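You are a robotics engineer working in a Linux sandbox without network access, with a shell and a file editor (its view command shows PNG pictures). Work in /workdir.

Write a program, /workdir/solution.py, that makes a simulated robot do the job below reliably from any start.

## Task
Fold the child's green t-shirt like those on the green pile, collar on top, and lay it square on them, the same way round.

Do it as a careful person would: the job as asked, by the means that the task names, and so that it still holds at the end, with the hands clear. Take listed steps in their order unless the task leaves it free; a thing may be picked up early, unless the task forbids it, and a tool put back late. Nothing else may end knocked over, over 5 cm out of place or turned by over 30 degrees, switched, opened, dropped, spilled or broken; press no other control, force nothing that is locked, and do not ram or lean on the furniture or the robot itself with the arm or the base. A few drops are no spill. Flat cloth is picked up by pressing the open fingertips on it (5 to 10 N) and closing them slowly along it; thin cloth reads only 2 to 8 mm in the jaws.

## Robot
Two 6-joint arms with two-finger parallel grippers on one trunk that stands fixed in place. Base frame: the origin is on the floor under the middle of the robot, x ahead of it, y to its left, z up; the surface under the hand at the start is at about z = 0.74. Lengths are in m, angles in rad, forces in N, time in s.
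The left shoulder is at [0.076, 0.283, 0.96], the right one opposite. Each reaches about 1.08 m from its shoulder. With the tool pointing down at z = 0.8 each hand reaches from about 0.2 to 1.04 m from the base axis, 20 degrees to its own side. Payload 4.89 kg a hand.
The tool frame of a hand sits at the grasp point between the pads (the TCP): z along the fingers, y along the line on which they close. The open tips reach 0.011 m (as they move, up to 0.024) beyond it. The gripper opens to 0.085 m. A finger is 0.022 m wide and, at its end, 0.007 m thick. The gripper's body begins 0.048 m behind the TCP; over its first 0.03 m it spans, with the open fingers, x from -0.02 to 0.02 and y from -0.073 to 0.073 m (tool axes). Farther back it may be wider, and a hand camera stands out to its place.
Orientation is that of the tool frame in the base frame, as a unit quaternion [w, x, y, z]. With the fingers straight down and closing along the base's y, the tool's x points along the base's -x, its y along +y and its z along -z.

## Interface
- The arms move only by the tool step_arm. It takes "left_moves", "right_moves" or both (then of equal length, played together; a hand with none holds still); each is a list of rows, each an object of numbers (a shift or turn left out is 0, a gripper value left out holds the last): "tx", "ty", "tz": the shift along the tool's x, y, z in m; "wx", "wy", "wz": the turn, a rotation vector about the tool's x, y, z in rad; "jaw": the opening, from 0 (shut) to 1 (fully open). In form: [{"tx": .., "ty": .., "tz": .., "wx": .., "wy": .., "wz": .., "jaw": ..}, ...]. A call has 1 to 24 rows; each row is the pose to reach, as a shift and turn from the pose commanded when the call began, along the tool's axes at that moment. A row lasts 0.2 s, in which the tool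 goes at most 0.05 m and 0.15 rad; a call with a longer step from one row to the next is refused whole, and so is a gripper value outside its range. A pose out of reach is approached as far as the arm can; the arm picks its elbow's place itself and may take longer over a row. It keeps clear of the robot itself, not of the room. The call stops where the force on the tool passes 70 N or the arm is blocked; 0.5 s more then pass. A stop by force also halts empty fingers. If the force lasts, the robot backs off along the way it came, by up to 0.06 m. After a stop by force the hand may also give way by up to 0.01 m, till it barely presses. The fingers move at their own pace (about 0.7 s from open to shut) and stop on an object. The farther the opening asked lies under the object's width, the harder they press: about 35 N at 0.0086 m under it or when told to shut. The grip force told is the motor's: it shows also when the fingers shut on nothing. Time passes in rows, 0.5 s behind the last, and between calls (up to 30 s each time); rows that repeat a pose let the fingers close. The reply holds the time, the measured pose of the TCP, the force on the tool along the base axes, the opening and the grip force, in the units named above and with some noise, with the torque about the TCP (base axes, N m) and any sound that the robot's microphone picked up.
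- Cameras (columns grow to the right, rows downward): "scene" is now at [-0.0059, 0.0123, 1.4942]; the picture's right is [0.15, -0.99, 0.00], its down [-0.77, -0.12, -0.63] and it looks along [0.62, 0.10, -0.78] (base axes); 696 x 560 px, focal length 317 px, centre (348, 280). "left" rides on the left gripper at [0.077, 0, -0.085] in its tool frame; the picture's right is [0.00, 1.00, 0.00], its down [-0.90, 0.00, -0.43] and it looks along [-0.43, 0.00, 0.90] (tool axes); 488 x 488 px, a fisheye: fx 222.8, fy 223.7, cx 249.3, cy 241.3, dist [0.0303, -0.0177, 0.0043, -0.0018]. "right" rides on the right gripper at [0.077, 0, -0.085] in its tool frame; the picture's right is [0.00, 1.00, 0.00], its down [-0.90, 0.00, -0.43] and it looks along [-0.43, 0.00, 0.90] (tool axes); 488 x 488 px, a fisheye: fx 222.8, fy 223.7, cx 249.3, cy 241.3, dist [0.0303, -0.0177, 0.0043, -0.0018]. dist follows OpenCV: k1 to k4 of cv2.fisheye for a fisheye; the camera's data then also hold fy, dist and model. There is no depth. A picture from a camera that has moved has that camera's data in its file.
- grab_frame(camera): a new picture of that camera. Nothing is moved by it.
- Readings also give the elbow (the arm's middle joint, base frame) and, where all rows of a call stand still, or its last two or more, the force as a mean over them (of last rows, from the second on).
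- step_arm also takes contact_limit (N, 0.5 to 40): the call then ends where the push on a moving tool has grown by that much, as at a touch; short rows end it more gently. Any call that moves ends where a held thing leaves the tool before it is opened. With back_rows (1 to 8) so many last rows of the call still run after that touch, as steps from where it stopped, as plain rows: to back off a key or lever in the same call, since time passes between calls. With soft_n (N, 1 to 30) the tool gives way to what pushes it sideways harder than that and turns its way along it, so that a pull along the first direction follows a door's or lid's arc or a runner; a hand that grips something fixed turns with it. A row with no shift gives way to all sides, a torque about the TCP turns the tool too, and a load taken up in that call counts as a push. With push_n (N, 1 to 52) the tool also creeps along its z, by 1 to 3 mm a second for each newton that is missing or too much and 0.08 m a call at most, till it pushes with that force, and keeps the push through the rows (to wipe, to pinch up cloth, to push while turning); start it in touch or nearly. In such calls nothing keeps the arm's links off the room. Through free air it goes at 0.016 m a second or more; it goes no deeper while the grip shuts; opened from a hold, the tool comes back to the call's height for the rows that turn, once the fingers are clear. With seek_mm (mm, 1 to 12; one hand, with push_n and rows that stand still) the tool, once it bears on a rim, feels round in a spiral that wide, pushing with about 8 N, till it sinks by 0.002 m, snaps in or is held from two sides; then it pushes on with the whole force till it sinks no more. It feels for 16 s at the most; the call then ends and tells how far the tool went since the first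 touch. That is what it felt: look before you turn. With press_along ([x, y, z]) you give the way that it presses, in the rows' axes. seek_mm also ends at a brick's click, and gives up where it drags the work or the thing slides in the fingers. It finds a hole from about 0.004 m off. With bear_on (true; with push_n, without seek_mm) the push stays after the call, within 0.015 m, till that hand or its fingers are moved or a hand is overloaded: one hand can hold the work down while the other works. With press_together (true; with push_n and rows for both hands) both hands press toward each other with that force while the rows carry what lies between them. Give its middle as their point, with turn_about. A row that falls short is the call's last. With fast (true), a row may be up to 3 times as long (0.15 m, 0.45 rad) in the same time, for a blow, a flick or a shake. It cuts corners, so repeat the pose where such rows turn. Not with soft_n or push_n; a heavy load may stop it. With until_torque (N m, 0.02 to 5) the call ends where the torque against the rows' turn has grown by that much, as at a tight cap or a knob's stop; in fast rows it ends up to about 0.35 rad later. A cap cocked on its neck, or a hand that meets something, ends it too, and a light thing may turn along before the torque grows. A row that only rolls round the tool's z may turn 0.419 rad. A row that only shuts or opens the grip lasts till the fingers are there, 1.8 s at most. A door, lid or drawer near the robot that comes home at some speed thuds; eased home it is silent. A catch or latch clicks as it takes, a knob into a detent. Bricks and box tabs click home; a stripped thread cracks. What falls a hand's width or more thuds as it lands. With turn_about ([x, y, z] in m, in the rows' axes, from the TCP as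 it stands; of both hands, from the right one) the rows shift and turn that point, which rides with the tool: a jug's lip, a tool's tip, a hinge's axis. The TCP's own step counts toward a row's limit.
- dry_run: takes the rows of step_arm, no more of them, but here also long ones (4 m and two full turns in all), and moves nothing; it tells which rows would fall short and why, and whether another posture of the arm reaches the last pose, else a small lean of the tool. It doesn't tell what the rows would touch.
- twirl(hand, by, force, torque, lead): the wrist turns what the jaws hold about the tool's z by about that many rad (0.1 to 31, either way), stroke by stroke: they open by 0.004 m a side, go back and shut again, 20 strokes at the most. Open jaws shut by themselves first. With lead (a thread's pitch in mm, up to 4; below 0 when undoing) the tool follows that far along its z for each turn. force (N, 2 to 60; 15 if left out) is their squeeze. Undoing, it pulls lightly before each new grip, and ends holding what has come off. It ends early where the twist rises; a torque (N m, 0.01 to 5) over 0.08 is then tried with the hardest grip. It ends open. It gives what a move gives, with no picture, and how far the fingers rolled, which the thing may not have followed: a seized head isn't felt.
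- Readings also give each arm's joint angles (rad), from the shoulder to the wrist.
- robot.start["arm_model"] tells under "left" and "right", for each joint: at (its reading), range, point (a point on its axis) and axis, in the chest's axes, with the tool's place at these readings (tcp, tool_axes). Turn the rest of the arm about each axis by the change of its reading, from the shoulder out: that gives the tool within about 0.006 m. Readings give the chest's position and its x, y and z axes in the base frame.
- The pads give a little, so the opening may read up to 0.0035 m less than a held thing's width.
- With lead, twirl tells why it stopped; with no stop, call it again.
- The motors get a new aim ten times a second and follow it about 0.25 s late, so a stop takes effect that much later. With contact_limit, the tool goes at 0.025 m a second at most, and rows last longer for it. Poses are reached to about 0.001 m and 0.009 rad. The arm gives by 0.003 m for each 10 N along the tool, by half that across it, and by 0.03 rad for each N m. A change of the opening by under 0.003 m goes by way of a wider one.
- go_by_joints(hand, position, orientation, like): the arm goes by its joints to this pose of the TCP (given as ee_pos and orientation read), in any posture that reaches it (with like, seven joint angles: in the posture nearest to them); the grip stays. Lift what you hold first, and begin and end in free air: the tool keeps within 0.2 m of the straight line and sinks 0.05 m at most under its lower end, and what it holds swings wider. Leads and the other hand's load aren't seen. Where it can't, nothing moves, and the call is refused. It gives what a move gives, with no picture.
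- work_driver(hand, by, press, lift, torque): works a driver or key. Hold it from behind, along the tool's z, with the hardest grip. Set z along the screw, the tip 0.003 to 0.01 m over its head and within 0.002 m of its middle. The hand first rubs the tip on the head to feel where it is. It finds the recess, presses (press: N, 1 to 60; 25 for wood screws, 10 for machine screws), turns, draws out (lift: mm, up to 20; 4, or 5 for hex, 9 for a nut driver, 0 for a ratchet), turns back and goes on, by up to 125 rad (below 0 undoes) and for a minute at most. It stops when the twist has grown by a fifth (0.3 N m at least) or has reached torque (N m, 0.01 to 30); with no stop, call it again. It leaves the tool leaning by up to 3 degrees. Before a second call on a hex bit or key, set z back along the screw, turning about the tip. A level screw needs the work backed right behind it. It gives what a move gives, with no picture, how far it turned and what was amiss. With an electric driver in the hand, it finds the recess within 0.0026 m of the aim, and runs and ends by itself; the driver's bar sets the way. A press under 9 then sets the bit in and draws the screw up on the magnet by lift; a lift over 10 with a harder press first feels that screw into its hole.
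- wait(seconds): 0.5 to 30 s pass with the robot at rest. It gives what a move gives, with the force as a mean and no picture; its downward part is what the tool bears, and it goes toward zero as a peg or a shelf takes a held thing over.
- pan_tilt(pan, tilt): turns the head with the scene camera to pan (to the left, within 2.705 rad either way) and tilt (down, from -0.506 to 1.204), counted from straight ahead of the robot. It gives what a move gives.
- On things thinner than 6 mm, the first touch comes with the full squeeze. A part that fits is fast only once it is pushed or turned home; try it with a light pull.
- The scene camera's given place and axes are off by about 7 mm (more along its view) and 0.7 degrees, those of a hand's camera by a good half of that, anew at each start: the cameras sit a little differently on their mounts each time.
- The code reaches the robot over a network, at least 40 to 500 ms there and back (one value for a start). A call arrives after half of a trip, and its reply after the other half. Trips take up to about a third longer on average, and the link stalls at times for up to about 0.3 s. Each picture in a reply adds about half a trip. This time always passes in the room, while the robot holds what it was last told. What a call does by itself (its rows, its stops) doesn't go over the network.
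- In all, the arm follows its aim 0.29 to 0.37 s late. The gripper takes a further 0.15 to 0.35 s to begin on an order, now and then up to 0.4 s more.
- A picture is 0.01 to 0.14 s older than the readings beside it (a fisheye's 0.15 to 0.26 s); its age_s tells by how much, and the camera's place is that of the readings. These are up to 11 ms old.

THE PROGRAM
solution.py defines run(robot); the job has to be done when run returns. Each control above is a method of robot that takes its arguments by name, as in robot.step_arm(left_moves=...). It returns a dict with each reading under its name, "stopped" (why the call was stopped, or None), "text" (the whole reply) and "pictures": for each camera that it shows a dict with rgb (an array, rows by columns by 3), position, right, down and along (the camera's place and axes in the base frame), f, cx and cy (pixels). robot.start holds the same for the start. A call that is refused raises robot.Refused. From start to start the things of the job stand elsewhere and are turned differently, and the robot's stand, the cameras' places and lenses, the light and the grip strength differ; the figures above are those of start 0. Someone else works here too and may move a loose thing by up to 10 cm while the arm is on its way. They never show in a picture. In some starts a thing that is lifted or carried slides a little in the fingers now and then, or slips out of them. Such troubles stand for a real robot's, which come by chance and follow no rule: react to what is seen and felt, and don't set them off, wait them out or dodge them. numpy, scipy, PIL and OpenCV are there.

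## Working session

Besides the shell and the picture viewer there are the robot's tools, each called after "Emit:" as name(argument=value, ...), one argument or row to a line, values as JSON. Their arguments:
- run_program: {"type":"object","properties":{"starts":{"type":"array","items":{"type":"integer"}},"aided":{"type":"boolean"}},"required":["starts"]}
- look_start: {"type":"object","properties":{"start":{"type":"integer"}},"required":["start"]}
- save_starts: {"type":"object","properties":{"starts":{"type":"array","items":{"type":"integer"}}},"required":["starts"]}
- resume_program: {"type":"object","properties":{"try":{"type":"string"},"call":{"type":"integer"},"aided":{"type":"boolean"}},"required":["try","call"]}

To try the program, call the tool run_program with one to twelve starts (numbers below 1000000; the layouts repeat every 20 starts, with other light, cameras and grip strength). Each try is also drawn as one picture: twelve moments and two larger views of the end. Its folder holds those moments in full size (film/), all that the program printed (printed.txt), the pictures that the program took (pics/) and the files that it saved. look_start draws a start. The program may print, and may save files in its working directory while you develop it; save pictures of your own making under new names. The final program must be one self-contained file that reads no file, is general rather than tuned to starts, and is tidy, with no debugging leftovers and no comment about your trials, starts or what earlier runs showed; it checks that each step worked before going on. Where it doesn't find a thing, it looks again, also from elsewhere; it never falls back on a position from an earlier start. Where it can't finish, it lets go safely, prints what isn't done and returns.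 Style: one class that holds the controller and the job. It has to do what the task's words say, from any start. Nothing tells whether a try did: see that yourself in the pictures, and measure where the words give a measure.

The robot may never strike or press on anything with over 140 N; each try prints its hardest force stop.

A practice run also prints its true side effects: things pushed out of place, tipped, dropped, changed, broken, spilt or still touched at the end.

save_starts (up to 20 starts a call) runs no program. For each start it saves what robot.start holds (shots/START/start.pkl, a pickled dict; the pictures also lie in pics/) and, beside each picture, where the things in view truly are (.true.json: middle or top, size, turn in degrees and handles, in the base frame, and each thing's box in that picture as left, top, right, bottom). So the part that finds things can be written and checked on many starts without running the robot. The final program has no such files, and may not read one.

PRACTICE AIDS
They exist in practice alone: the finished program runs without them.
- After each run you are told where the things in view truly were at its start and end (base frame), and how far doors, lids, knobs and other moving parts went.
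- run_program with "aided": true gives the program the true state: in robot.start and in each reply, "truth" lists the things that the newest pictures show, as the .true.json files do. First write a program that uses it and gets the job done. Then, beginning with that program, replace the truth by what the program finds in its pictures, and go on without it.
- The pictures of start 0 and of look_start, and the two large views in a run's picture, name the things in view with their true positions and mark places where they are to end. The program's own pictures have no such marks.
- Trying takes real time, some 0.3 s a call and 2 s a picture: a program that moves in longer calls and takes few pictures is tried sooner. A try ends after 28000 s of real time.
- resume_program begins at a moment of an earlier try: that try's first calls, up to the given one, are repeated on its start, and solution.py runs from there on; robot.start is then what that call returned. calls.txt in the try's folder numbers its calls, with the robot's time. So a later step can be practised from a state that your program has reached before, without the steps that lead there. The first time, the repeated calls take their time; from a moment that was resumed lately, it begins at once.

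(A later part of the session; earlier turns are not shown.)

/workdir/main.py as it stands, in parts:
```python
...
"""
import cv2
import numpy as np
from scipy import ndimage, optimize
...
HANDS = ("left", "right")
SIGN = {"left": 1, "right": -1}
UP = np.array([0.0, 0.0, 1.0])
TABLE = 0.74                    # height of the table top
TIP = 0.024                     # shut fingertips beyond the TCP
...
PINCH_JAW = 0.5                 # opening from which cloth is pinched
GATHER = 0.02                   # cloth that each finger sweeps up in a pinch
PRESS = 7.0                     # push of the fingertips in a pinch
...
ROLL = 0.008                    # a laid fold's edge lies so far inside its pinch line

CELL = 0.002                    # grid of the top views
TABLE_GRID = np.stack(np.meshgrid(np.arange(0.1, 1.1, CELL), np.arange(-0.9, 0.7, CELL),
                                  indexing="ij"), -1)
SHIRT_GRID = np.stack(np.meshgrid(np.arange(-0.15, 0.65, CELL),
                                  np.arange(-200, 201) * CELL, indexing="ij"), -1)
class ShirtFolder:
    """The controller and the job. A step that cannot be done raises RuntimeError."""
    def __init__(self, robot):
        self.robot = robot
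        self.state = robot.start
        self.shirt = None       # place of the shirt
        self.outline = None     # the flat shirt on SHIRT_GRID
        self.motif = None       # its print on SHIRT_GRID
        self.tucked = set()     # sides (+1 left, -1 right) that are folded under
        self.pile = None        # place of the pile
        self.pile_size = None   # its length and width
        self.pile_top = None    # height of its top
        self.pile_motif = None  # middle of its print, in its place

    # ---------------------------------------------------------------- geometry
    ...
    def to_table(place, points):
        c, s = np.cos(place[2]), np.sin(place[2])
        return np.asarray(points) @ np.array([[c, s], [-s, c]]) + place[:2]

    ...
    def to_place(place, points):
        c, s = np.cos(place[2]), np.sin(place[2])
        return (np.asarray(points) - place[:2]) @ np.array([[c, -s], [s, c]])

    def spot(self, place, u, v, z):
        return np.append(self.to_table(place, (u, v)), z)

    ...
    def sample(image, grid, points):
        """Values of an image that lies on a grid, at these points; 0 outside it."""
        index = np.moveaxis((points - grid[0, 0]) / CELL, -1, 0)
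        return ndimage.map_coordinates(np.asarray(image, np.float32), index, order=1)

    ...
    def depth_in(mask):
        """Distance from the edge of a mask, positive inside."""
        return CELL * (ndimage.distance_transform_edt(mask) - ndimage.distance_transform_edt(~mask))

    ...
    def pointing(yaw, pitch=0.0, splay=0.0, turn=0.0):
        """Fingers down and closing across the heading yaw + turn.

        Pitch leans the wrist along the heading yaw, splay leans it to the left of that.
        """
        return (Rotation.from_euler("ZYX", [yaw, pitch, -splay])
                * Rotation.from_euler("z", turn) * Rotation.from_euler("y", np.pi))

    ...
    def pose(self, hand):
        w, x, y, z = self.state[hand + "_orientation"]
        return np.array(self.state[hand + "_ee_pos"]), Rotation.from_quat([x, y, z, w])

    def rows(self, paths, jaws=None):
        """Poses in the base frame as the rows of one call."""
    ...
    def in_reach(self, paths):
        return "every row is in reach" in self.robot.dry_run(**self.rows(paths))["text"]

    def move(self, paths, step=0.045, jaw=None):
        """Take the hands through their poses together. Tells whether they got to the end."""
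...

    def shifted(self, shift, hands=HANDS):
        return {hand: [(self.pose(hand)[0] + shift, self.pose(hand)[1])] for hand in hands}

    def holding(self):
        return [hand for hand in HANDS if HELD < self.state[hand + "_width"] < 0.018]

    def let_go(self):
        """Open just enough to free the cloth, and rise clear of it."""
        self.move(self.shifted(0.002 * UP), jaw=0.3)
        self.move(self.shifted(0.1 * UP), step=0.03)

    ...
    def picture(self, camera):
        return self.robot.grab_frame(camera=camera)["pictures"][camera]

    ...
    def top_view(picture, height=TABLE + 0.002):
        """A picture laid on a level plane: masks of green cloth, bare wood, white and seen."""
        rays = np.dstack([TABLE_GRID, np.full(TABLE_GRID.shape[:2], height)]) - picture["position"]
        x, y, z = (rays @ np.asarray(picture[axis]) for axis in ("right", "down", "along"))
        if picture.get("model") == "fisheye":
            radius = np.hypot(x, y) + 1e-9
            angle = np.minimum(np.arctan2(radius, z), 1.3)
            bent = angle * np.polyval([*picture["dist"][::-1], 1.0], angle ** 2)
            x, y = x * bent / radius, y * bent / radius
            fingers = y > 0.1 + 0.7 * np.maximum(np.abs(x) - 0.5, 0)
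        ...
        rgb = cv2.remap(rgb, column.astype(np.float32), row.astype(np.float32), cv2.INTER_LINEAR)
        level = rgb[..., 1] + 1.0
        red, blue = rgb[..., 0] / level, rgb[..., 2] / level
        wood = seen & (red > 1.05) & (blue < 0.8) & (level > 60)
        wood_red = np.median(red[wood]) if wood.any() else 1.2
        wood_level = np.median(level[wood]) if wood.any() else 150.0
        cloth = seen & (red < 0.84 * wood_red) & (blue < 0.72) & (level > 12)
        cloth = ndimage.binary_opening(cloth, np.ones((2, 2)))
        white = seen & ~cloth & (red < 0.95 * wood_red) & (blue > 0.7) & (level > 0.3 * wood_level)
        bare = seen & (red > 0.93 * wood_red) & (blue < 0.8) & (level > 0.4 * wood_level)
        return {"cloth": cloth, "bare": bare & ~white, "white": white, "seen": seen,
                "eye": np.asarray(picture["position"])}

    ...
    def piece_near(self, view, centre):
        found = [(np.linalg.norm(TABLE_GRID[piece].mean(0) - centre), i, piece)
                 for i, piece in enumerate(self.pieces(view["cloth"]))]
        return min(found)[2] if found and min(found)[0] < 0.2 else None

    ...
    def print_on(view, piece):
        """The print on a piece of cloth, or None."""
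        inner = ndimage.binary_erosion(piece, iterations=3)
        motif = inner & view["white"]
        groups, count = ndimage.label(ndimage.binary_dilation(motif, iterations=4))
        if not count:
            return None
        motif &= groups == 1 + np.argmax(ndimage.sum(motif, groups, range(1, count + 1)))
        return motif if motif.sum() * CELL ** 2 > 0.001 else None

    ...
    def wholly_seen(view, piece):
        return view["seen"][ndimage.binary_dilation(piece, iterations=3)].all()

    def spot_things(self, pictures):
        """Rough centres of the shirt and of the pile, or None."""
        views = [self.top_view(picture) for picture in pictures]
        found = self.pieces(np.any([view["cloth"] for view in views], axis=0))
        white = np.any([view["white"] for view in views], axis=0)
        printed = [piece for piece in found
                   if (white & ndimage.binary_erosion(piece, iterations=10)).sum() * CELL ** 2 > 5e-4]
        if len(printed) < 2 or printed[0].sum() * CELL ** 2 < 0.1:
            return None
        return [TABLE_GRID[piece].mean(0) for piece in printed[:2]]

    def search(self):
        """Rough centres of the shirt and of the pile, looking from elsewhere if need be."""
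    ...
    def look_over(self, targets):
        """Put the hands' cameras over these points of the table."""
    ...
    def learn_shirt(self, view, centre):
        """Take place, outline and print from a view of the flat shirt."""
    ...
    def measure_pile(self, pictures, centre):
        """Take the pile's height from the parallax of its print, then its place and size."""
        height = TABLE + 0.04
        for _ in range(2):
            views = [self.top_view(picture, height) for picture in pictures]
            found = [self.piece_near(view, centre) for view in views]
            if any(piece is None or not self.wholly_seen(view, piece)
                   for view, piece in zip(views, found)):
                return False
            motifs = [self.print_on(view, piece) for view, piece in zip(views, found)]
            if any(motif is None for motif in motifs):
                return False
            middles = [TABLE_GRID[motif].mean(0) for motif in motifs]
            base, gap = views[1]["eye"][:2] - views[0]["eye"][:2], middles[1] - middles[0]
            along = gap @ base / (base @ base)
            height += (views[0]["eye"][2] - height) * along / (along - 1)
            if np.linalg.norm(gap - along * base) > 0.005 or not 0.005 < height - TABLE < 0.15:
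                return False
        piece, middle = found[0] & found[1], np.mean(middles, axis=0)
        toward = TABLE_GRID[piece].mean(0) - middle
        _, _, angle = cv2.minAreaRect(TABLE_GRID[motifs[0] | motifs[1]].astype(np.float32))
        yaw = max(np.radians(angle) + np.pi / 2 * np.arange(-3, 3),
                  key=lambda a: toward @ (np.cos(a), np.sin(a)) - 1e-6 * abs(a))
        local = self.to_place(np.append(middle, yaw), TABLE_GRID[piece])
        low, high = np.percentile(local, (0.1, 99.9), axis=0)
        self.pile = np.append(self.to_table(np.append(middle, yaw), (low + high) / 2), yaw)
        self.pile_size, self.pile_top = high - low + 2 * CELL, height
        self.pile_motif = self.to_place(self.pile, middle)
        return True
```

View /workdir/pics/m.png

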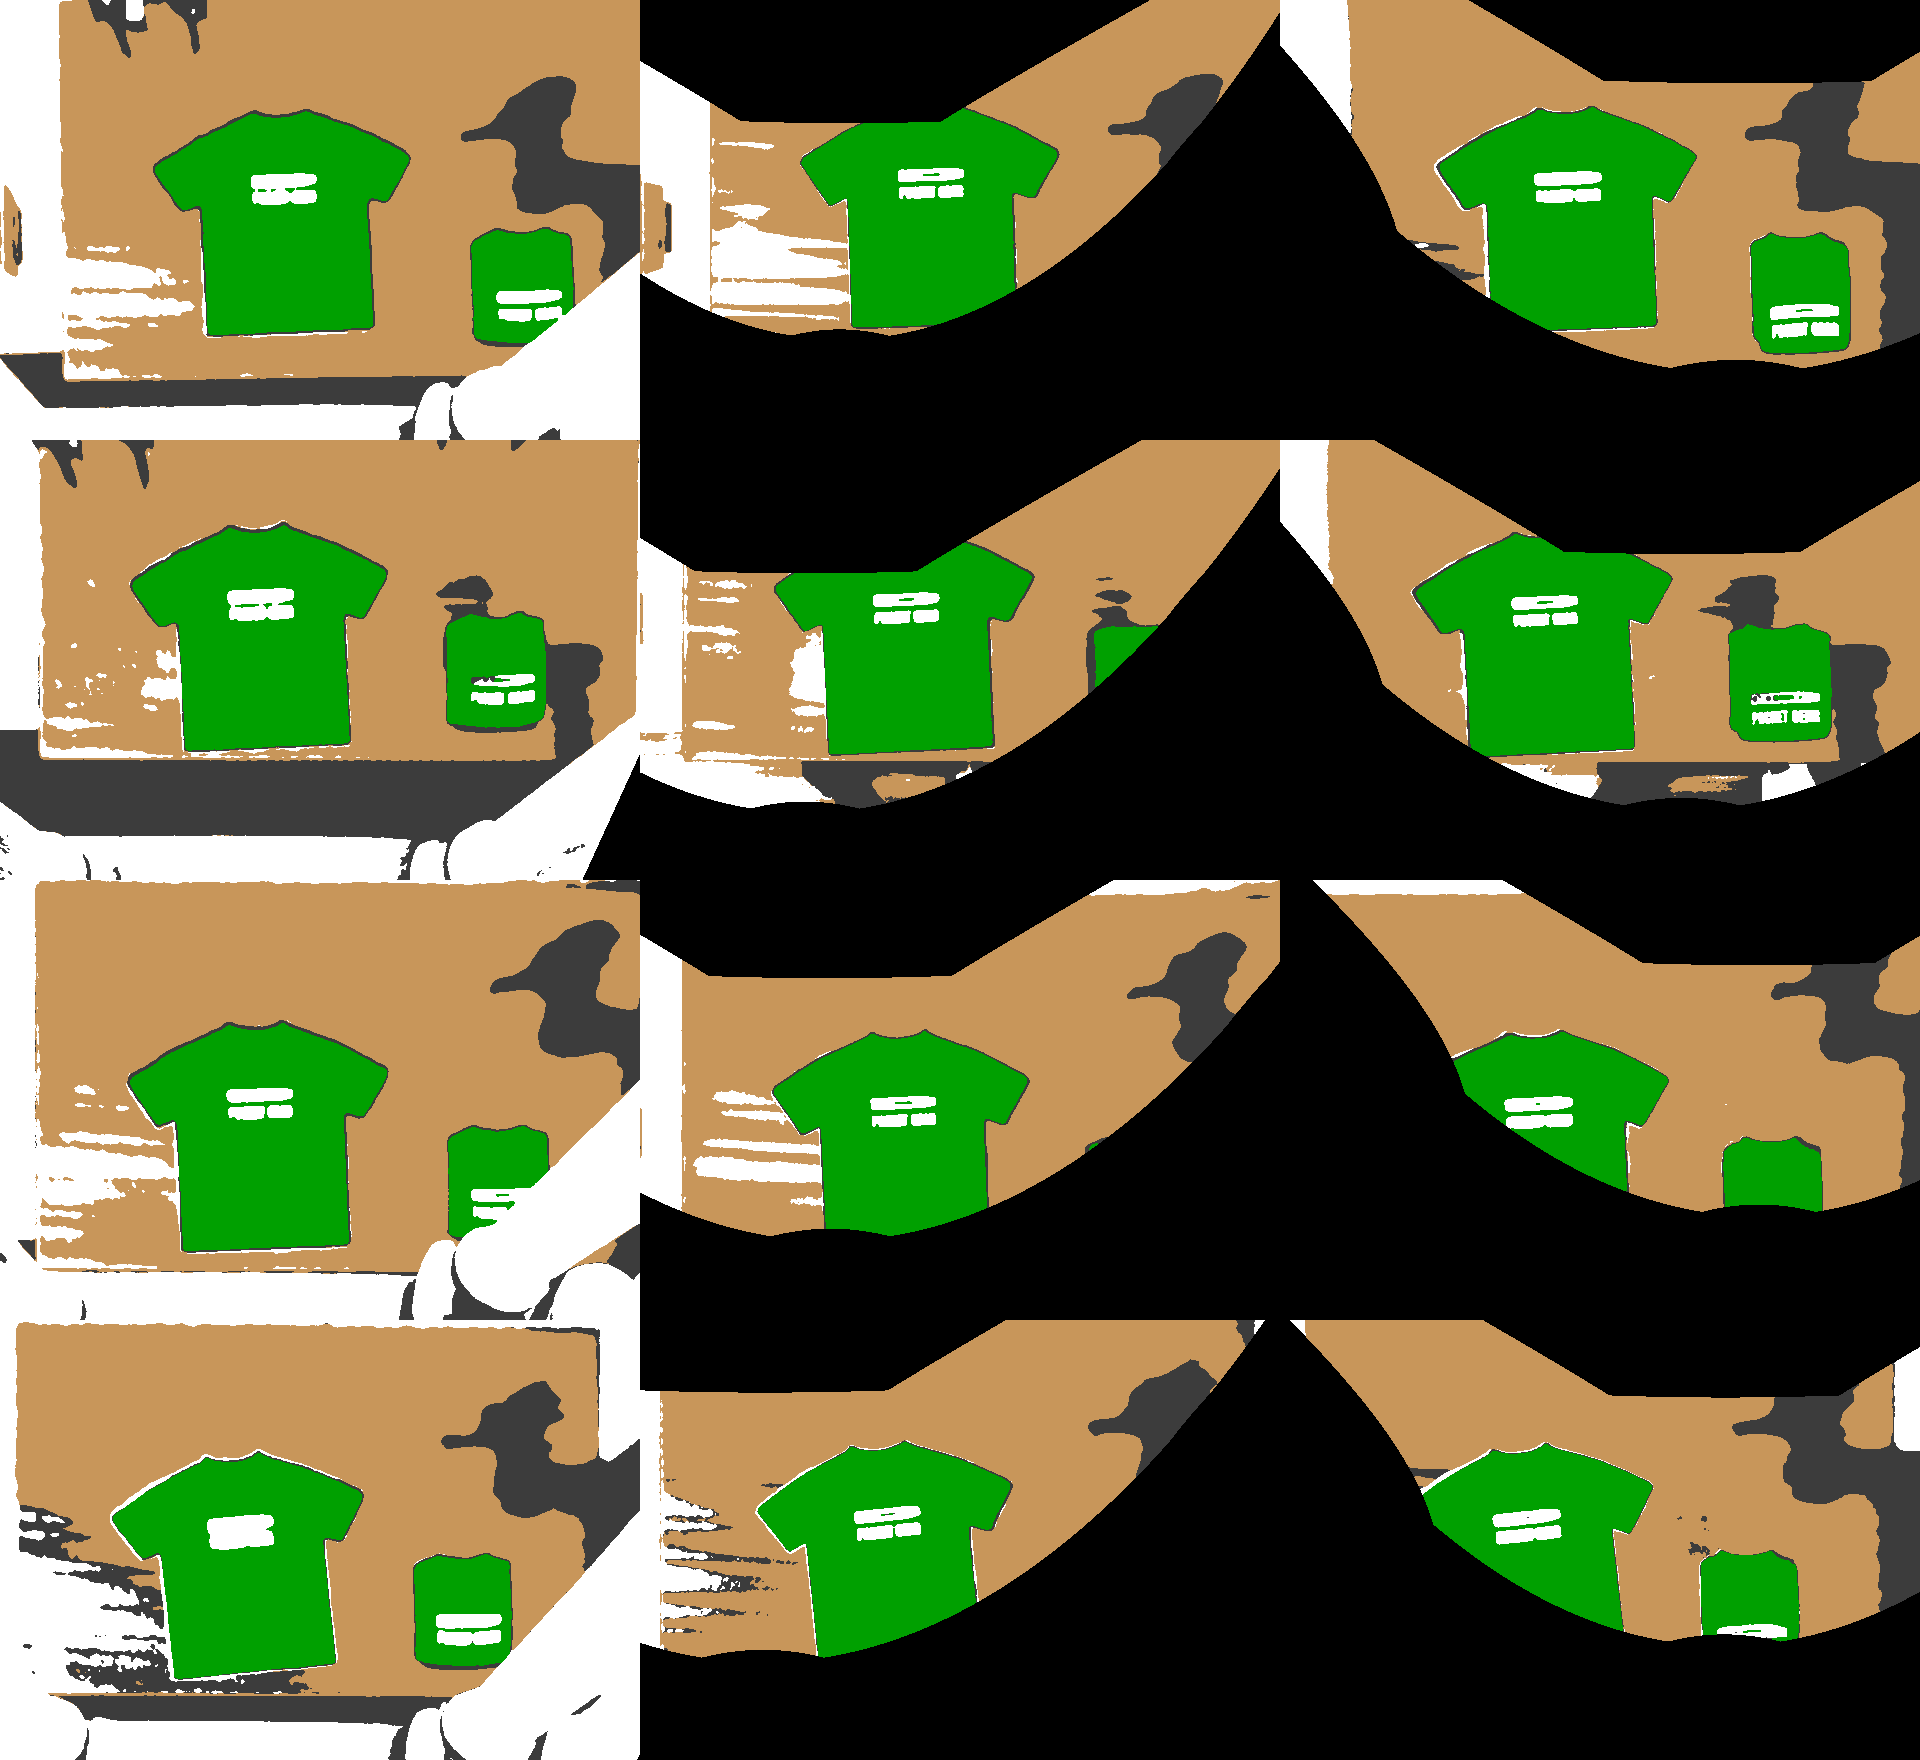

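```bash
cd /workdir; python3 - <<'EOF'
s=open('main.py').read()
s=s.replace('''        white = seen & ~cloth & (red < 0.95 * wood_red) & (blue > 0.7) & (level > 0.3 * wood_level)
        bare = seen & (red > 0.93 * wood_red) & (blue < 0.8) & (level > 0.4 * wood_level)
        return {"cloth": cloth, "bare": bare & ~white, "white": white, "seen": seen,
                "eye": np.asarray(picture["position"])}''','''        other = seen & ~cloth & (level > 0.25 * wood_level)
        return {"cloth": cloth, "other": other, "seen": seen, "eye": np.asarray(picture["position"])}''')
s=s.replace('masks of green cloth, bare wood, white and seen.','masks of green cloth, other bright things, all seen.')
s=s.replace('''        inner = ndimage.binary_erosion(piece, iterations=3)
        motif = inner & view["white"]''','''        motif = ndimage.binary_erosion(piece, iterations=3) & ~view["cloth"]''')
s=s.replace('''white = np.any([view["white"] for view in views], axis=0)''','''white = np.any([view["other"] for view in views], axis=0)''')
s=s.replace('''        self.pile_motif = None  # middle of its print, in its place
''','''        self.pile_shape = None  # its green part on SHIRT_GRID
''')
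s=s.replace('''        self.pile_motif = self.to_place(self.pile, middle)
''','''        self.pile_shape = self.sample(piece & views[0]["cloth"], TABLE_GRID,
                                      self.to_table(self.pile, SHIRT_GRID)) > 0.5
''')
s=s.replace('''        self.move(self.shifted(0.002 * UP), jaw=0.3)
        self.move(self.shifted(0.1 * UP), step=0.03)''','''        self.move(self.drawn_back(0.003), jaw=0.3)
        self.move(self.drawn_back(0.1), step=0.03)''')
s=s.replace('''    def shifted(self, shift, hands=HANDS):
        return {hand: [(self.pose(hand)[0] + shift, self.pose(hand)[1])] for hand in hands}
''','''    def drawn_back(self, distance):
        poses = {hand: self.pose(hand) for hand in HANDS}
        return {hand: [(position - distance * rotation.apply(UP), rotation)]
                for hand, (position, rotation) in poses.items()}
''')
s+='''
    def fit(self, views, shape, guess, where=True):
        """The place near the guess at which a shape on SHIRT_GRID best covers the green."""
        green = np.mean([view["cloth"] * 1.0 - view["other"] for view in views], axis=0) * where
        depth = self.depth_in(shape)
        band = np.abs(depth) < 0.012
        pivot = SHIRT_GRID[shape].mean(0)
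        points, signs = SHIRT_GRID[band] - pivot, np.sign(depth[band])
        start = np.append(self.to_table(guess, pivot), guess[2])

        rough = ndimage.gaussian_filter(green, 2.5)
        shifts = np.mgrid[-0.13:0.131:0.01, -0.13:0.131:0.01].reshape(2, -1).T
        every = max(1, len(points) // 600)
        best = (-np.inf, start)
        for turn in np.arange(-0.45, 0.46, 0.05):
            laid = self.to_table(start + (0, 0, turn), points[::every])
            scores = self.sample(rough, TABLE_GRID, laid + shifts[:, None]) @ signs[::every]
            if scores.max() > best[0]:
                best = (scores.max(), start + (*shifts[scores.argmax()], turn))

        fine = ndimage.gaussian_filter(green, 1.0).astype(np.float32)
        place = optimize.minimize(
            lambda at: -self.sample(fine, TABLE_GRID, self.to_table(at, points)) @ signs / len(signs),
            best[1], method="Nelder-Mead",
            options={"initial_simplex": best[1] + np.vstack([np.zeros(3), np.diag([0.005, 0.005, 0.03])]),
                     "xatol": 3e-4, "fatol": 1e-4}).x
        return np.append(self.to_table(place, -pivot), place[2])

    def fold_line(self):
        """How far from the shirt's middle its sides are pinched."""
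        return self.pile_size[1] / 2 + FOLD_ALLOWANCE

    def shape(self, tucked):
        """The shirt from above with these sides folded under, on SHIRT_GRID."""
        shape = self.outline.copy()
        for side in tucked:
            shape &= side * SHIRT_GRID[..., 1] < self.fold_line() - ROLL
        return shape

    def top_edge(self, v):
        """Distance from the hem to the top edge of the flat shirt."""
        return SHIRT_GRID[..., 0][self.outline & (np.abs(SHIRT_GRID[..., 1] - v) < CELL)].max()

    def misfit(self, piece, shape, place):
        """Area by which a piece of cloth and a shape at this place clearly differ."""
        lying = self.sample(piece, TABLE_GRID, self.to_table(place, SHIRT_GRID)) > 0.5
        depth = self.depth_in(shape)
        return ((lying & (depth < -0.015)) | (~lying & (depth > 0.015))).sum() * CELL ** 2

    def shirt_centre(self):
        return self.to_table(self.shirt, SHIRT_GRID[self.outline].mean(0))

    def first_look(self):
        """Learn the flat shirt and the pile from above."""
        shirt, pile = self.search()
        for _ in range(4):
            self.look_over({"left": (shirt, 0.46), "right": (pile + (0, 0.06), 0.38)})
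            view, first = self.top_view(self.picture("left")), self.picture("right")
            self.look_over({"right": (pile - (0, 0.06), 0.38)})
            if (self.learn_shirt(view, shirt)
                    and self.measure_pile([first, self.picture("right")], pile)):
                return
            self.state["pictures"] = {camera: self.picture(camera) for camera in ("scene", *HANDS)}
            shirt, pile = self.search()
        raise RuntimeError("the flat shirt and the pile could not be made out")

    def survey(self):
        """Find where the shirt lies and which sides are under. Tells whether it lies neatly."""
        centre = self.shirt_centre()
        for _ in range(3):
            self.look_over({"left": (centre, 0.46), "right": (self.pile[:2], 0.38)})
            view = self.top_view(self.picture("left"))
            piece = self.piece_near(view, centre)
            if piece is None:
                centre = self.search()[0]
            elif self.wholly_seen(view, piece):
                break
            else:
                centre = TABLE_GRID[piece].mean(0)
        else:
            raise RuntimeError("the shirt is not in view")
        guess = self.shirt + (*(TABLE_GRID[piece].mean(0) - self.shirt_centre()), 0)
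        readings = []
        for tucked in ((), (1,), (-1,), (1, -1)):
            shape = self.shape(tucked)
            place = self.fit([view], shape & ~self.motif, guess)
            readings.append((self.misfit(piece, shape, place), tucked, place))
        fault, tucked, self.shirt = min(readings, key=lambda reading: reading[0])
        self.tucked = set(tucked)
        self.pile = self.fit([self.top_view(self.picture("right"), self.pile_top)],
                             self.pile_shape, self.pile)
        return fault < 0.001

    def shirt_still_there(self):
        """Whether the hands, down on the shirt, see it where it was surveyed."""
        depth = self.depth_in(self.shape(self.tucked))
        plain = self.depth_in(self.motif) < -0.03
        off_pile = np.any(np.abs(self.to_place(self.pile, TABLE_GRID)) > self.pile_size / 2 + 0.02, -1)
        fault = 0
        for hand in HANDS:
            view = self.top_view(self.picture(hand))
            eye = view["eye"]
            near = np.linalg.norm(TABLE_GRID - eye[:2], axis=-1) < 0.27
            added = TABLE_GRID[view["cloth"] & near & off_pile]
            hidden = [self.sample(depth + 1, SHIRT_GRID, self.to_place(
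                self.shirt, eye[:2] + (added - eye[:2]) * (1 - rise / (eye[2] - TABLE)))) - 1
                for rise in (0, 0.012, 0.024)]
            fault += (np.max(hidden, axis=0) < -0.012).sum()
            gone = self.to_place(self.shirt, TABLE_GRID[view["other"] & near])
            fault += (self.sample(depth * plain, SHIRT_GRID, gone) > 0.015).sum()
        return fault * CELL ** 2 < 0.0006

    # --------------------------------------------------------------------- job

    def approach(self, grips):
        """The way down to the table at these points, with the hands so turned."""
        return {hand: [(point + height * UP, rotation) for height in (0.13, 0.03)]
                for hand, (point, rotation) in grips.items()}

    def pinch(self, grips, sweep):
        """Pinch up the cloth with both hands, which move by sweep as they shut."""
        if self.move(self.approach(grips), jaw=PINCH_JAW):
            for _ in range(3):
                self.state = self.robot.step_arm(left_moves=[{}] * 5, right_moves=[{}] * 5, push_n=PRESS)
                if all(self.state[hand + "_force"][2] > 0.4 * PRESS for hand in HANDS):
                    break
            if self.shirt_still_there():
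                parts = np.minimum(np.arange(1, 9) / 7, 1)
                paths = {hand: [(self.pose(hand)[0] + part * sweep, self.pose(hand)[1]) for part in parts]
                         for hand in HANDS}
                self.state = self.robot.step_arm(**self.rows(paths, PINCH_JAW * (1 - parts)), push_n=PRESS)
                if len(self.holding()) == 2:
                    return True
        self.let_go()
        return False

    def tuck(self, side):
        """Fold one side under. The hands end where they pinched, so the rest is not dragged."""
        line = self.fold_line()
        swing = 2 * line - 0.023
        stations = ((0.045, 0.04), (0.55 * swing, 0.1), (swing, 0.15), (swing - 0.005, 0.13),
                    (0.07, 0.038), (GATHER, 0.009))
        ends = (self.top_edge(line) - 0.028, 0.025)
        order = HANDS if self.to_table(self.shirt, (ends[0], side * 0.03))[1] > 0 else HANDS[::-1]
        for lean, hands in itertools.product((0.0, 0.2, 0.35), (order, order[::-1])):
            grips, paths, trial = {}, {}, {}
            for hand, u, pitch in zip(hands, ends, (-lean, 0.0)):
                rotation = self.pointing(self.shirt[2], pitch)
                u += TIP * np.sin(pitch)
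                grips[hand] = (self.spot(self.shirt, u, side * line, TABLE), rotation)
                paths[hand] = [(self.spot(self.shirt, u, side * (line - inward), TABLE + TIP + rise), rotation)
                               for inward, rise in stations]
                spare = self.spot(self.shirt, 0.02 * (hand == hands[0]), 0, 0) - self.spot(self.shirt, 0, 0, 0)
                trial[hand] = [(position + spare, rotation)
                               for position, _ in self.approach(grips)[hand] + paths[hand]]
            if self.in_reach(trial):
                break
        else:
            raise RuntimeError("a side of the shirt is out of reach")
        sweep = self.spot(self.shirt, 0, -side * GATHER, 0) - self.spot(self.shirt, 0, 0, 0)
        if self.pinch(grips, sweep):
            self.move(paths, step=0.025, jaw=0)
            self.let_go()

    def ridge(self, place, u, height, pitch=0.0, splay=0.0):
        """Poses of both hands on a fold across the shirt, with the fingertips at u and height."""
        poses = {}
        for hand in HANDS:
            rotation = self.pointing(place[2], pitch, splay * (hand == "left"), -SIGN[hand] * np.pi / 2)
            tip = self.spot(place, u, SIGN[hand] * (self.fold_line() - ROLL - GRIP_INSET), height)
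            poses[hand] = (tip - TIP * rotation.apply(UP), rotation)
        return poses

    @staticmethod
    def chain(*stations):
        return {hand: [station[hand] for station in stations] for hand in HANDS}

    def plan_drape(self, hang):
        """Stations from hanging over the pile's far edge to lying at its near edge."""
        far, near, top = self.pile_size[0] / 2 - 0.012, 0.016 - self.pile_size[0] / 2, self.pile_top
        for lean in ((0, 0), (-0.25, 0), (-0.45, 0), (-0.45, 0.15), (-0.6, 0.15), (-0.6, 0.3), (-0.7, 0.45)):
            if self.in_reach(self.chain(self.ridge(self.pile, far + 0.025, top + hang + 0.045, *lean))):
                break
        else:
            return None
        first = [self.ridge(self.pile, far, top + hang + rise, *lean) for rise in (0.045, 0.0)]
        for pitch, splay in itertools.product((0, 0.18, 0.35, 0.5, 0.65), (0, 0.2)):
            last = [self.ridge(self.pile, near + 0.035, top + 0.035, pitch, splay),
                    self.ridge(self.pile, near, top + 0.018, pitch, splay)]
            spare = self.ridge(self.pile, near - 0.008, top + 0.018, pitch, splay)
            clear = self.ridge(self.pile, near + 0.1 * np.sin(pitch), top + 0.12, pitch, splay)
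            if self.in_reach(self.chain(*first, *last, spare, clear)):
                return first + last
        return None

    def pile_moved(self):
        """Look past the hanging shirt at the pile, and take its new place if it has one."""
        views = [self.top_view(self.picture(hand), self.pile_top) for hand in HANDS]
        hands = self.to_place(self.pile, self.pose("left")[0][:2])[0]
        before = self.to_place(self.pile, TABLE_GRID)[..., 0] < hands - 0.06
        place = self.fit(views, self.pile_shape, self.pile, before)
        if np.linalg.norm(place[:2] - self.pile[:2]) < 0.012 and abs(place[2] - self.pile[2]) < 0.08:
            return False
        self.pile = place
        return True

    def stack(self):
        """Lift the narrow shirt across its middle and lay it on the pile, lower half beneath."""
        length = SHIRT_GRID[..., 0][self.outline].max()
        line = length - self.pile_size[0] - HALF_ALLOWANCE
        hang = line - 0.016
        grips = {hand: (position - TIP * UP, rotation)
                 for hand, (position, rotation) in self.ridge(self.shirt, line, TABLE).items()}
        sweep = self.spot(self.shirt, 0.001, 0, 0) - self.spot(self.shirt, 0, 0, 0)
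        if not self.pinch(grips, sweep):
            return False
        self.move(self.chain(self.ridge(self.shirt, line, self.pile_top + hang + 0.045)), step=0.03, jaw=0)
        for _ in range(3):
            stations = self.plan_drape(hang)
            if stations is None:
                raise RuntimeError("the pile is out of reach")
            self.move(self.chain(stations[0]), step=0.03, jaw=0)
            if not self.pile_moved():
                break
        self.move(self.chain(*stations[1:]), step=0.02, jaw=0)
        self.let_go()
        return True

    def run(self):
        self.first_look()
        for attempt in range(8):
            if attempt and not self.survey():
                print("messy")
            if len(self.tucked) < 2:
                self.tuck(-1 if 1 in self.tucked else 1)
            elif self.stack():
                break
        self.move({"left": [(np.array([0.5, 0.1, 1.05]), self.pointing(0))], "right": self.drawn_back(0.05)["right"]})
        self.look_over({"right": (self.pile[:2], 0.38)})
        self.picture("right")


def run(robot):
    ShirtFolder(robot).run()
'''
s=s.replace('import cv2\n','import itertools\n\nimport cv2\n')
s=s.replace('''
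CELL = 0.002 ''','''FOLD_ALLOWANCE = 0.0
HALF_ALLOWANCE = 0.01
GRIP_INSET = 0.022

CELL = 0.002 ''')
s=s.replace('np.arange(-0.15, 0.65, CELL)','np.arange(-0.2, 0.65, CELL)')
open('main.py','w').write(s)
EOF
cat > dev.py <<'EOF'


# ---- practice logging (not part of the final program)
import time as _time
np.set_printoptions(precision=4, suppress=True, linewidth=200)
class _Spy:
    def __init__(self, robot):
        self.r = robot; self.start = robot.start; self.Refused = robot.Refused; self.t0 = _time.time(); self.n = 0; self.last = {}
    def __getattr__(self, name):
        f = getattr(self.r, name)
        def call(**kw):
            s = f(**kw); self.n += 1
            ex = [l for l in s["text"].split("\n") if not l.startswith(("left_", "right_", "chest", "head", "time_s", "left joints", "right joints"))]
            if name == "dry_run":
                print("   #%d dry" % self.n, " / ".join(e[:110] for e in ex))
            elif name == "grab_frame":
                print("   #%d pic" % self.n, kw["camera"])
                for t in s.get("truth", []):
                    if t["name"] == "green t-shirt": d = (t["centre"], t["own_corners"], t["neck"], t["top_z"])
                    elif t["name"].startswith("folded") and t["centre"][2] > 0.76: d = (t["centre"], t["yaw"])
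                    else: continue
                    if self.last.get(t["name"]) != d: print("      truth", t["name"], *d)
                    self.last[t["name"]] = d
            else:
                print("   #%d %s t=%.1f real=%.0f" % (self.n, name[:4], s["time_s"], _time.time() - self.t0), s["stopped"] or "",
                      *["| %s %s Fz%.1f w%.4f g%.0f" % (h[0], np.round(s[h + "_ee_pos"], 3), s[h + "_force"][2], s[h + "_width"], s[h + "_grasp_force"]) for h in HANDS], ex or "", flush=True)
            return s
        return call
def _wrap(name):
    f = getattr(ShirtFolder, name)
    def g(self, *a, **k):
        if name in _STEPS: print(">>", name, [x for x in a if isinstance(x, (int, float, str))])
        r = f(self, *a, **k)
        print("<<", name, "->", r if isinstance(r, (bool, float, np.floating, np.bool_, type(None), np.ndarray)) and np.size(r) < 9 else "...",
              *(["shirt", self.shirt, self.tucked, "pile", self.pile, self.pile_size, self.pile_top] if name in _STEPS else []), flush=True)
        return r
    setattr(ShirtFolder, name, g)
_STEPS = ("first_look", "survey", "tuck", "stack", "spread", "inspect")
for _n in _STEPS + ("misfit", "fit", "shirt_still_there", "pile_moved", "pinch", "learn_shirt", "measure_pile"):
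    if hasattr(ShirtFolder, _n): _wrap(_n)
_run = run
def run(robot):
    _run(_Spy(robot))
EOF
cat main.py dev.py > solution.py; python3 -c "
import solution, numpy as np
f=solution.ShirtFolder
print(f.pointing(0).as_quat(), f.pointing(0,0.3).apply([0,0,1]), f.pointing(0,0,0.3).apply([0,0,1]), f.pointing(0,0,0,-np.pi/2).apply([1,0,0]))"
```

```text
[0. 1. 0. 0.] [-0.2955  0.     -0.9553] [ 0.     -0.2955 -0.9553] [-0.  1. -0.]
```

Emit:
run_program(
  starts=[12,5],
  aided=true,
)

```text
start 12: the program crashed; ended at 107 s after 56 calls; force stops 0; side effects: fan tee is still touched; picture: runs/009_start12/film.png
truly, at the start (base frame, m): green t-shirt middle [0.458, 0.01, 0.742], its own corners (two of the hem, then the upper outer ends) [[0.219, 0.166, 0.742], [0.235, -0.167, 0.742], [0.585, -0.236, 0.743], [0.561, 0.268, 0.743]], the middle of its top edge [0.661, 0.02, 0.742], 100% lying open; folded green t-shirt middle [0.35, -0.45, 0.771], turned -89.0 degrees; folded green t-shirt middle [0.36, -0.446, 0.75], turned -91.0 degrees
truly, at the end (base frame, m): green t-shirt middle [0.344, -0.446, 0.797], its own corners (two of the hem, then the upper outer ends) [[0.438, -0.404, 0.787], [0.436, -0.491, 0.794], [0.38, -0.435, 0.797], [0.39, -0.453, 0.79]], the middle of its top edge [0.45, -0.453, 0.786], 26% lying open; folded green t-shirt middle [0.35, -0.45, 0.771], turned -89.0 degrees; folded green t-shirt middle [0.36, -0.446, 0.75], turned -91.0 degrees
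48, 0.842] 1.047
   #48 pic right
      truth green t-shirt [0.45, -0.445, 0.942] [[0.446, -0.4, 0.815], [0.45, -0.494, 0.827], [0.458, -0.433, 0.908], [0.433, -0.453, 0.887]] [0.483, -0.448, 0.842] 1.047
<< fit -> [ 0.348  -0.448   0.0003]
<< pile_moved -> False
   #49 step t=99.8 real=575  | l [ 0.27  -0.387  0.823] Fz1.9 w0.0072 g8 | r [ 0.267 -0.502  0.82 ] Fz1.1 w0.0075 g9 ['left hand out of reach, approached as far as the arm can: row 17 (row 17: the arm would meet the other arm; short by 0.004 m and 0.0 rad)']
   #50 step t=102.0 real=593  | l [ 0.271 -0.388  0.826] Fz0.3 w0.0251 g0 | r [ 0.268 -0.501  0.822] Fz0.0 w0.0256 g0 
   #51 step t=103.3 real=602  | l [ 0.271 -0.387  0.829] Fz0.1 w0.0251 g0 | r [ 0.273 -0.5    0.847] Fz0.2 w0.0256 g0 ['left hand out of reach, approached as far as the arm can: row 1 (row 1: the arm would meet the other arm; short by 0.025 m and 0.0 rad)']
<< stack -> True shirt [0.2325 0.0074 0.039 ] {1, -1} pile [ 0.352 -0.444  0.   ] [0.211 0.176] 0.7803872765117352
   #52 step t=104.7 real=611  | l [ 0.271 -0.386  0.83 ] Fz0.3 w0.0251 g0 | r [ 0.273 -0.5    0.85 ] Fz-0.7 w0.0256 g0 ['left hand out of reach, approached as far as the arm can: row 1 (row 1: the arm would meet the other arm; short by 0.044 m and 0.122 rad)']
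   #53 dry right hand would fall short: row 1 (row 1: the arm would meet the other arm; short by 0.243 m and 1.536 rad; a
   #54 dry right hand would fall short: row 1 (row 1: the arm would meet the other arm; short by 0.214 m and 1.588 rad; n
   #55 dry right hand would fall short: row 1 (row 1: the arm would meet the other arm; short by 0.194 m and 1.676 rad; n
   #56 dry right hand would fall short: row 1 (row 1: the arm would meet the other arm; short by 0.28 m and 1.571 rad; an
Traceback (most recent call last):
  File "solution.py", line 600, in run
    _run(_Spy(robot))
    ~~~~^^^^^^^^^^^^^
  File "solution.py", line 557, in run
    ShirtFolder(robot).run()
    ~~~~~~~~~~~~~~~~~~~~~~^^
  File "solution.py", line 552, in run
    self.look_over({"right": (self.pile[:2], 0.38)})
    ~~~~~~~~~~~~~~^^^^^^^^^^^^^^^^^^^^^^^^^^^^^^^^^^
  File "solution.py", line 255, in look_over
    raise RuntimeError("no pose was found from which to look")
RuntimeError: no pose was found from which to look

start 5: the program ran to its end; ended at 96 s after 55 calls; force stops 0; side effects: none; picture: runs/009_start5/film.png
truly, at the start (base frame, m): green t-shirt middle [0.587, 0.008, 0.742], its own corners (two of the hem, then the upper outer ends) [[0.347, 0.163, 0.742], [0.364, -0.17, 0.742], [0.714, -0.238, 0.743], [0.689, 0.266, 0.743]], the middle of its top edge [0.79, 0.019, 0.742], 100% lying open; folded green t-shirt middle [0.5, -0.45, 0.771], turned -89.0 degrees; folded green t-shirt middle [0.51, -0.446, 0.75], turned -91.0 degrees; short divider middle [0.62, 0.548, 0.761], turned 0.0 degrees; divider holder middle [0.62, 0.57, 0.747], turned 0.0 degrees
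truly, at the end (base frame, m): green t-shirt middle [0.489, -0.446, 0.799], its own corners (two of the hem, then the upper outer ends) [[0.581, -0.414, 0.789], [0.557, -0.508, 0.787], [0.552, -0.42, 0.806], [0.539, -0.453, 0.786]], the middle of its top edge [0.593, -0.435, 0.783], 27% lying open; folded green t-shirt middle [0.5, -0.45, 0.771], turned -89.0 degrees; folded green t-shirt middle [0.51, -0.446, 0.75], turned -91.0 degrees
th green t-shirt [0.588, 0.012, 0.748] [[0.357, 0.017, 0.742], [0.367, -0.031, 0.742], [0.709, 0.029, 0.745], [0.7, -0.001, 0.741]] [0.783, 0.026, 0.754] 0.77
   #37 pic right
<< shirt_still_there -> True
   #38 step t=71.0 real=426  | l [0.573 0.07  0.768] Fz7.4 w0.0088 g9 | r [ 0.579 -0.049  0.769] Fz7.6 w0.0084 g9 
<< pinch -> True
   #39 step t=74.0 real=454  | l [0.577 0.069 1.043] Fz0.8 w0.0074 g7 | r [ 0.577 -0.048  1.042] Fz-0.3 w0.0071 g5 
   #40 dry left hand would fall short: row 1 (row 1: joint 3 at its end (1 is at the shoulder); short by 0.134 m and 0.0 
   #41 dry left hand would fall short: row 1 (row 1: joint 3 at its end (1 is at the shoulder); short by 0.09 m and 0.035
   #42 dry left hand would fall short: row 1 (row 1: joint 3 at its end (1 is at the shoulder); short by 0.052 m and 0.05
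   #43 dry left hand would fall short: row 1 (row 1: joint 3 at its end (1 is at the shoulder); short by 0.008 m and 0.0 
   #44 dry every row is in reach
   #45 dry every row is in reach
   #46 step t=79.4 real=492  | l [ 0.57  -0.382  1.042] Fz-0.3 w0.0074 g6 | r [ 0.577 -0.51   1.042] Fz0.3 w0.0068 g4 
   #47 pic left
      truth green t-shirt [0.594, -0.443, 0.928] [[0.584, -0.417, 0.813], [0.596, -0.514, 0.816], [0.599, -0.417, 0.876], [0.578, -0.451, 0.869]] [0.609, -0.431, 0.828] 1.036
   #48 pic right
      truth green t-shirt [0.594, -0.443, 0.928] [[0.584, -0.417, 0.813], [0.598, -0.514, 0.816], [0.601, -0.417, 0.876], [0.579, -0.451, 0.869]] [0.611, -0.431, 0.828] 1.037
<< fit -> [ 0.497  -0.4499  0.0411]
<< pile_moved -> False
   #49 step t=84.8 real=551  | l [ 0.402 -0.396  0.818] Fz3.1 w0.0077 g6 | r [ 0.404 -0.511  0.817] Fz2.8 w0.0071 g5 
   #50 step t=86.7 real=571  | l [ 0.402 -0.396  0.82 ] Fz1.4 w0.0254 g0 | r [ 0.404 -0.511  0.819] Fz-0.4 w0.0252 g0 
   #51 step t=88.6 real=578  | l [ 0.4   -0.396  0.921] Fz0.3 w0.0254 g0 | r [ 0.405 -0.507  0.918] Fz-0.2 w0.0252 g0 
<< stack -> True shirt [0.3561 0.0031 0.0344] {1, -1} pile [ 0.4941 -0.45    0.0361] [0.2128 0.1787] 0.7737563521277183
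   #52 step t=92.1 real=580  | l [0.501 0.102 1.048] Fz0.2 w0.0254 g0 | r [ 0.406 -0.51   0.968] Fz0.0 w0.0252 g0 
   #53 dry every row is in reach
   #54 step t=95.9 real=584  | l [0.501 0.102 1.048] Fz-1.3 w0.0254 g0 | r [ 0.571 -0.45   1.035] Fz-0.6 w0.0848 g0 
   #55 pic right
      truth green t-shirt [0.489, -0.446, 0.799] [[0.581, -0.414, 0.789], [0.557, -0.508, 0.787], [0.552, -0.42, 0.806], [0.539, -0.453, 0.786]] [0.593, -0.435, 0.783] 0.822
```

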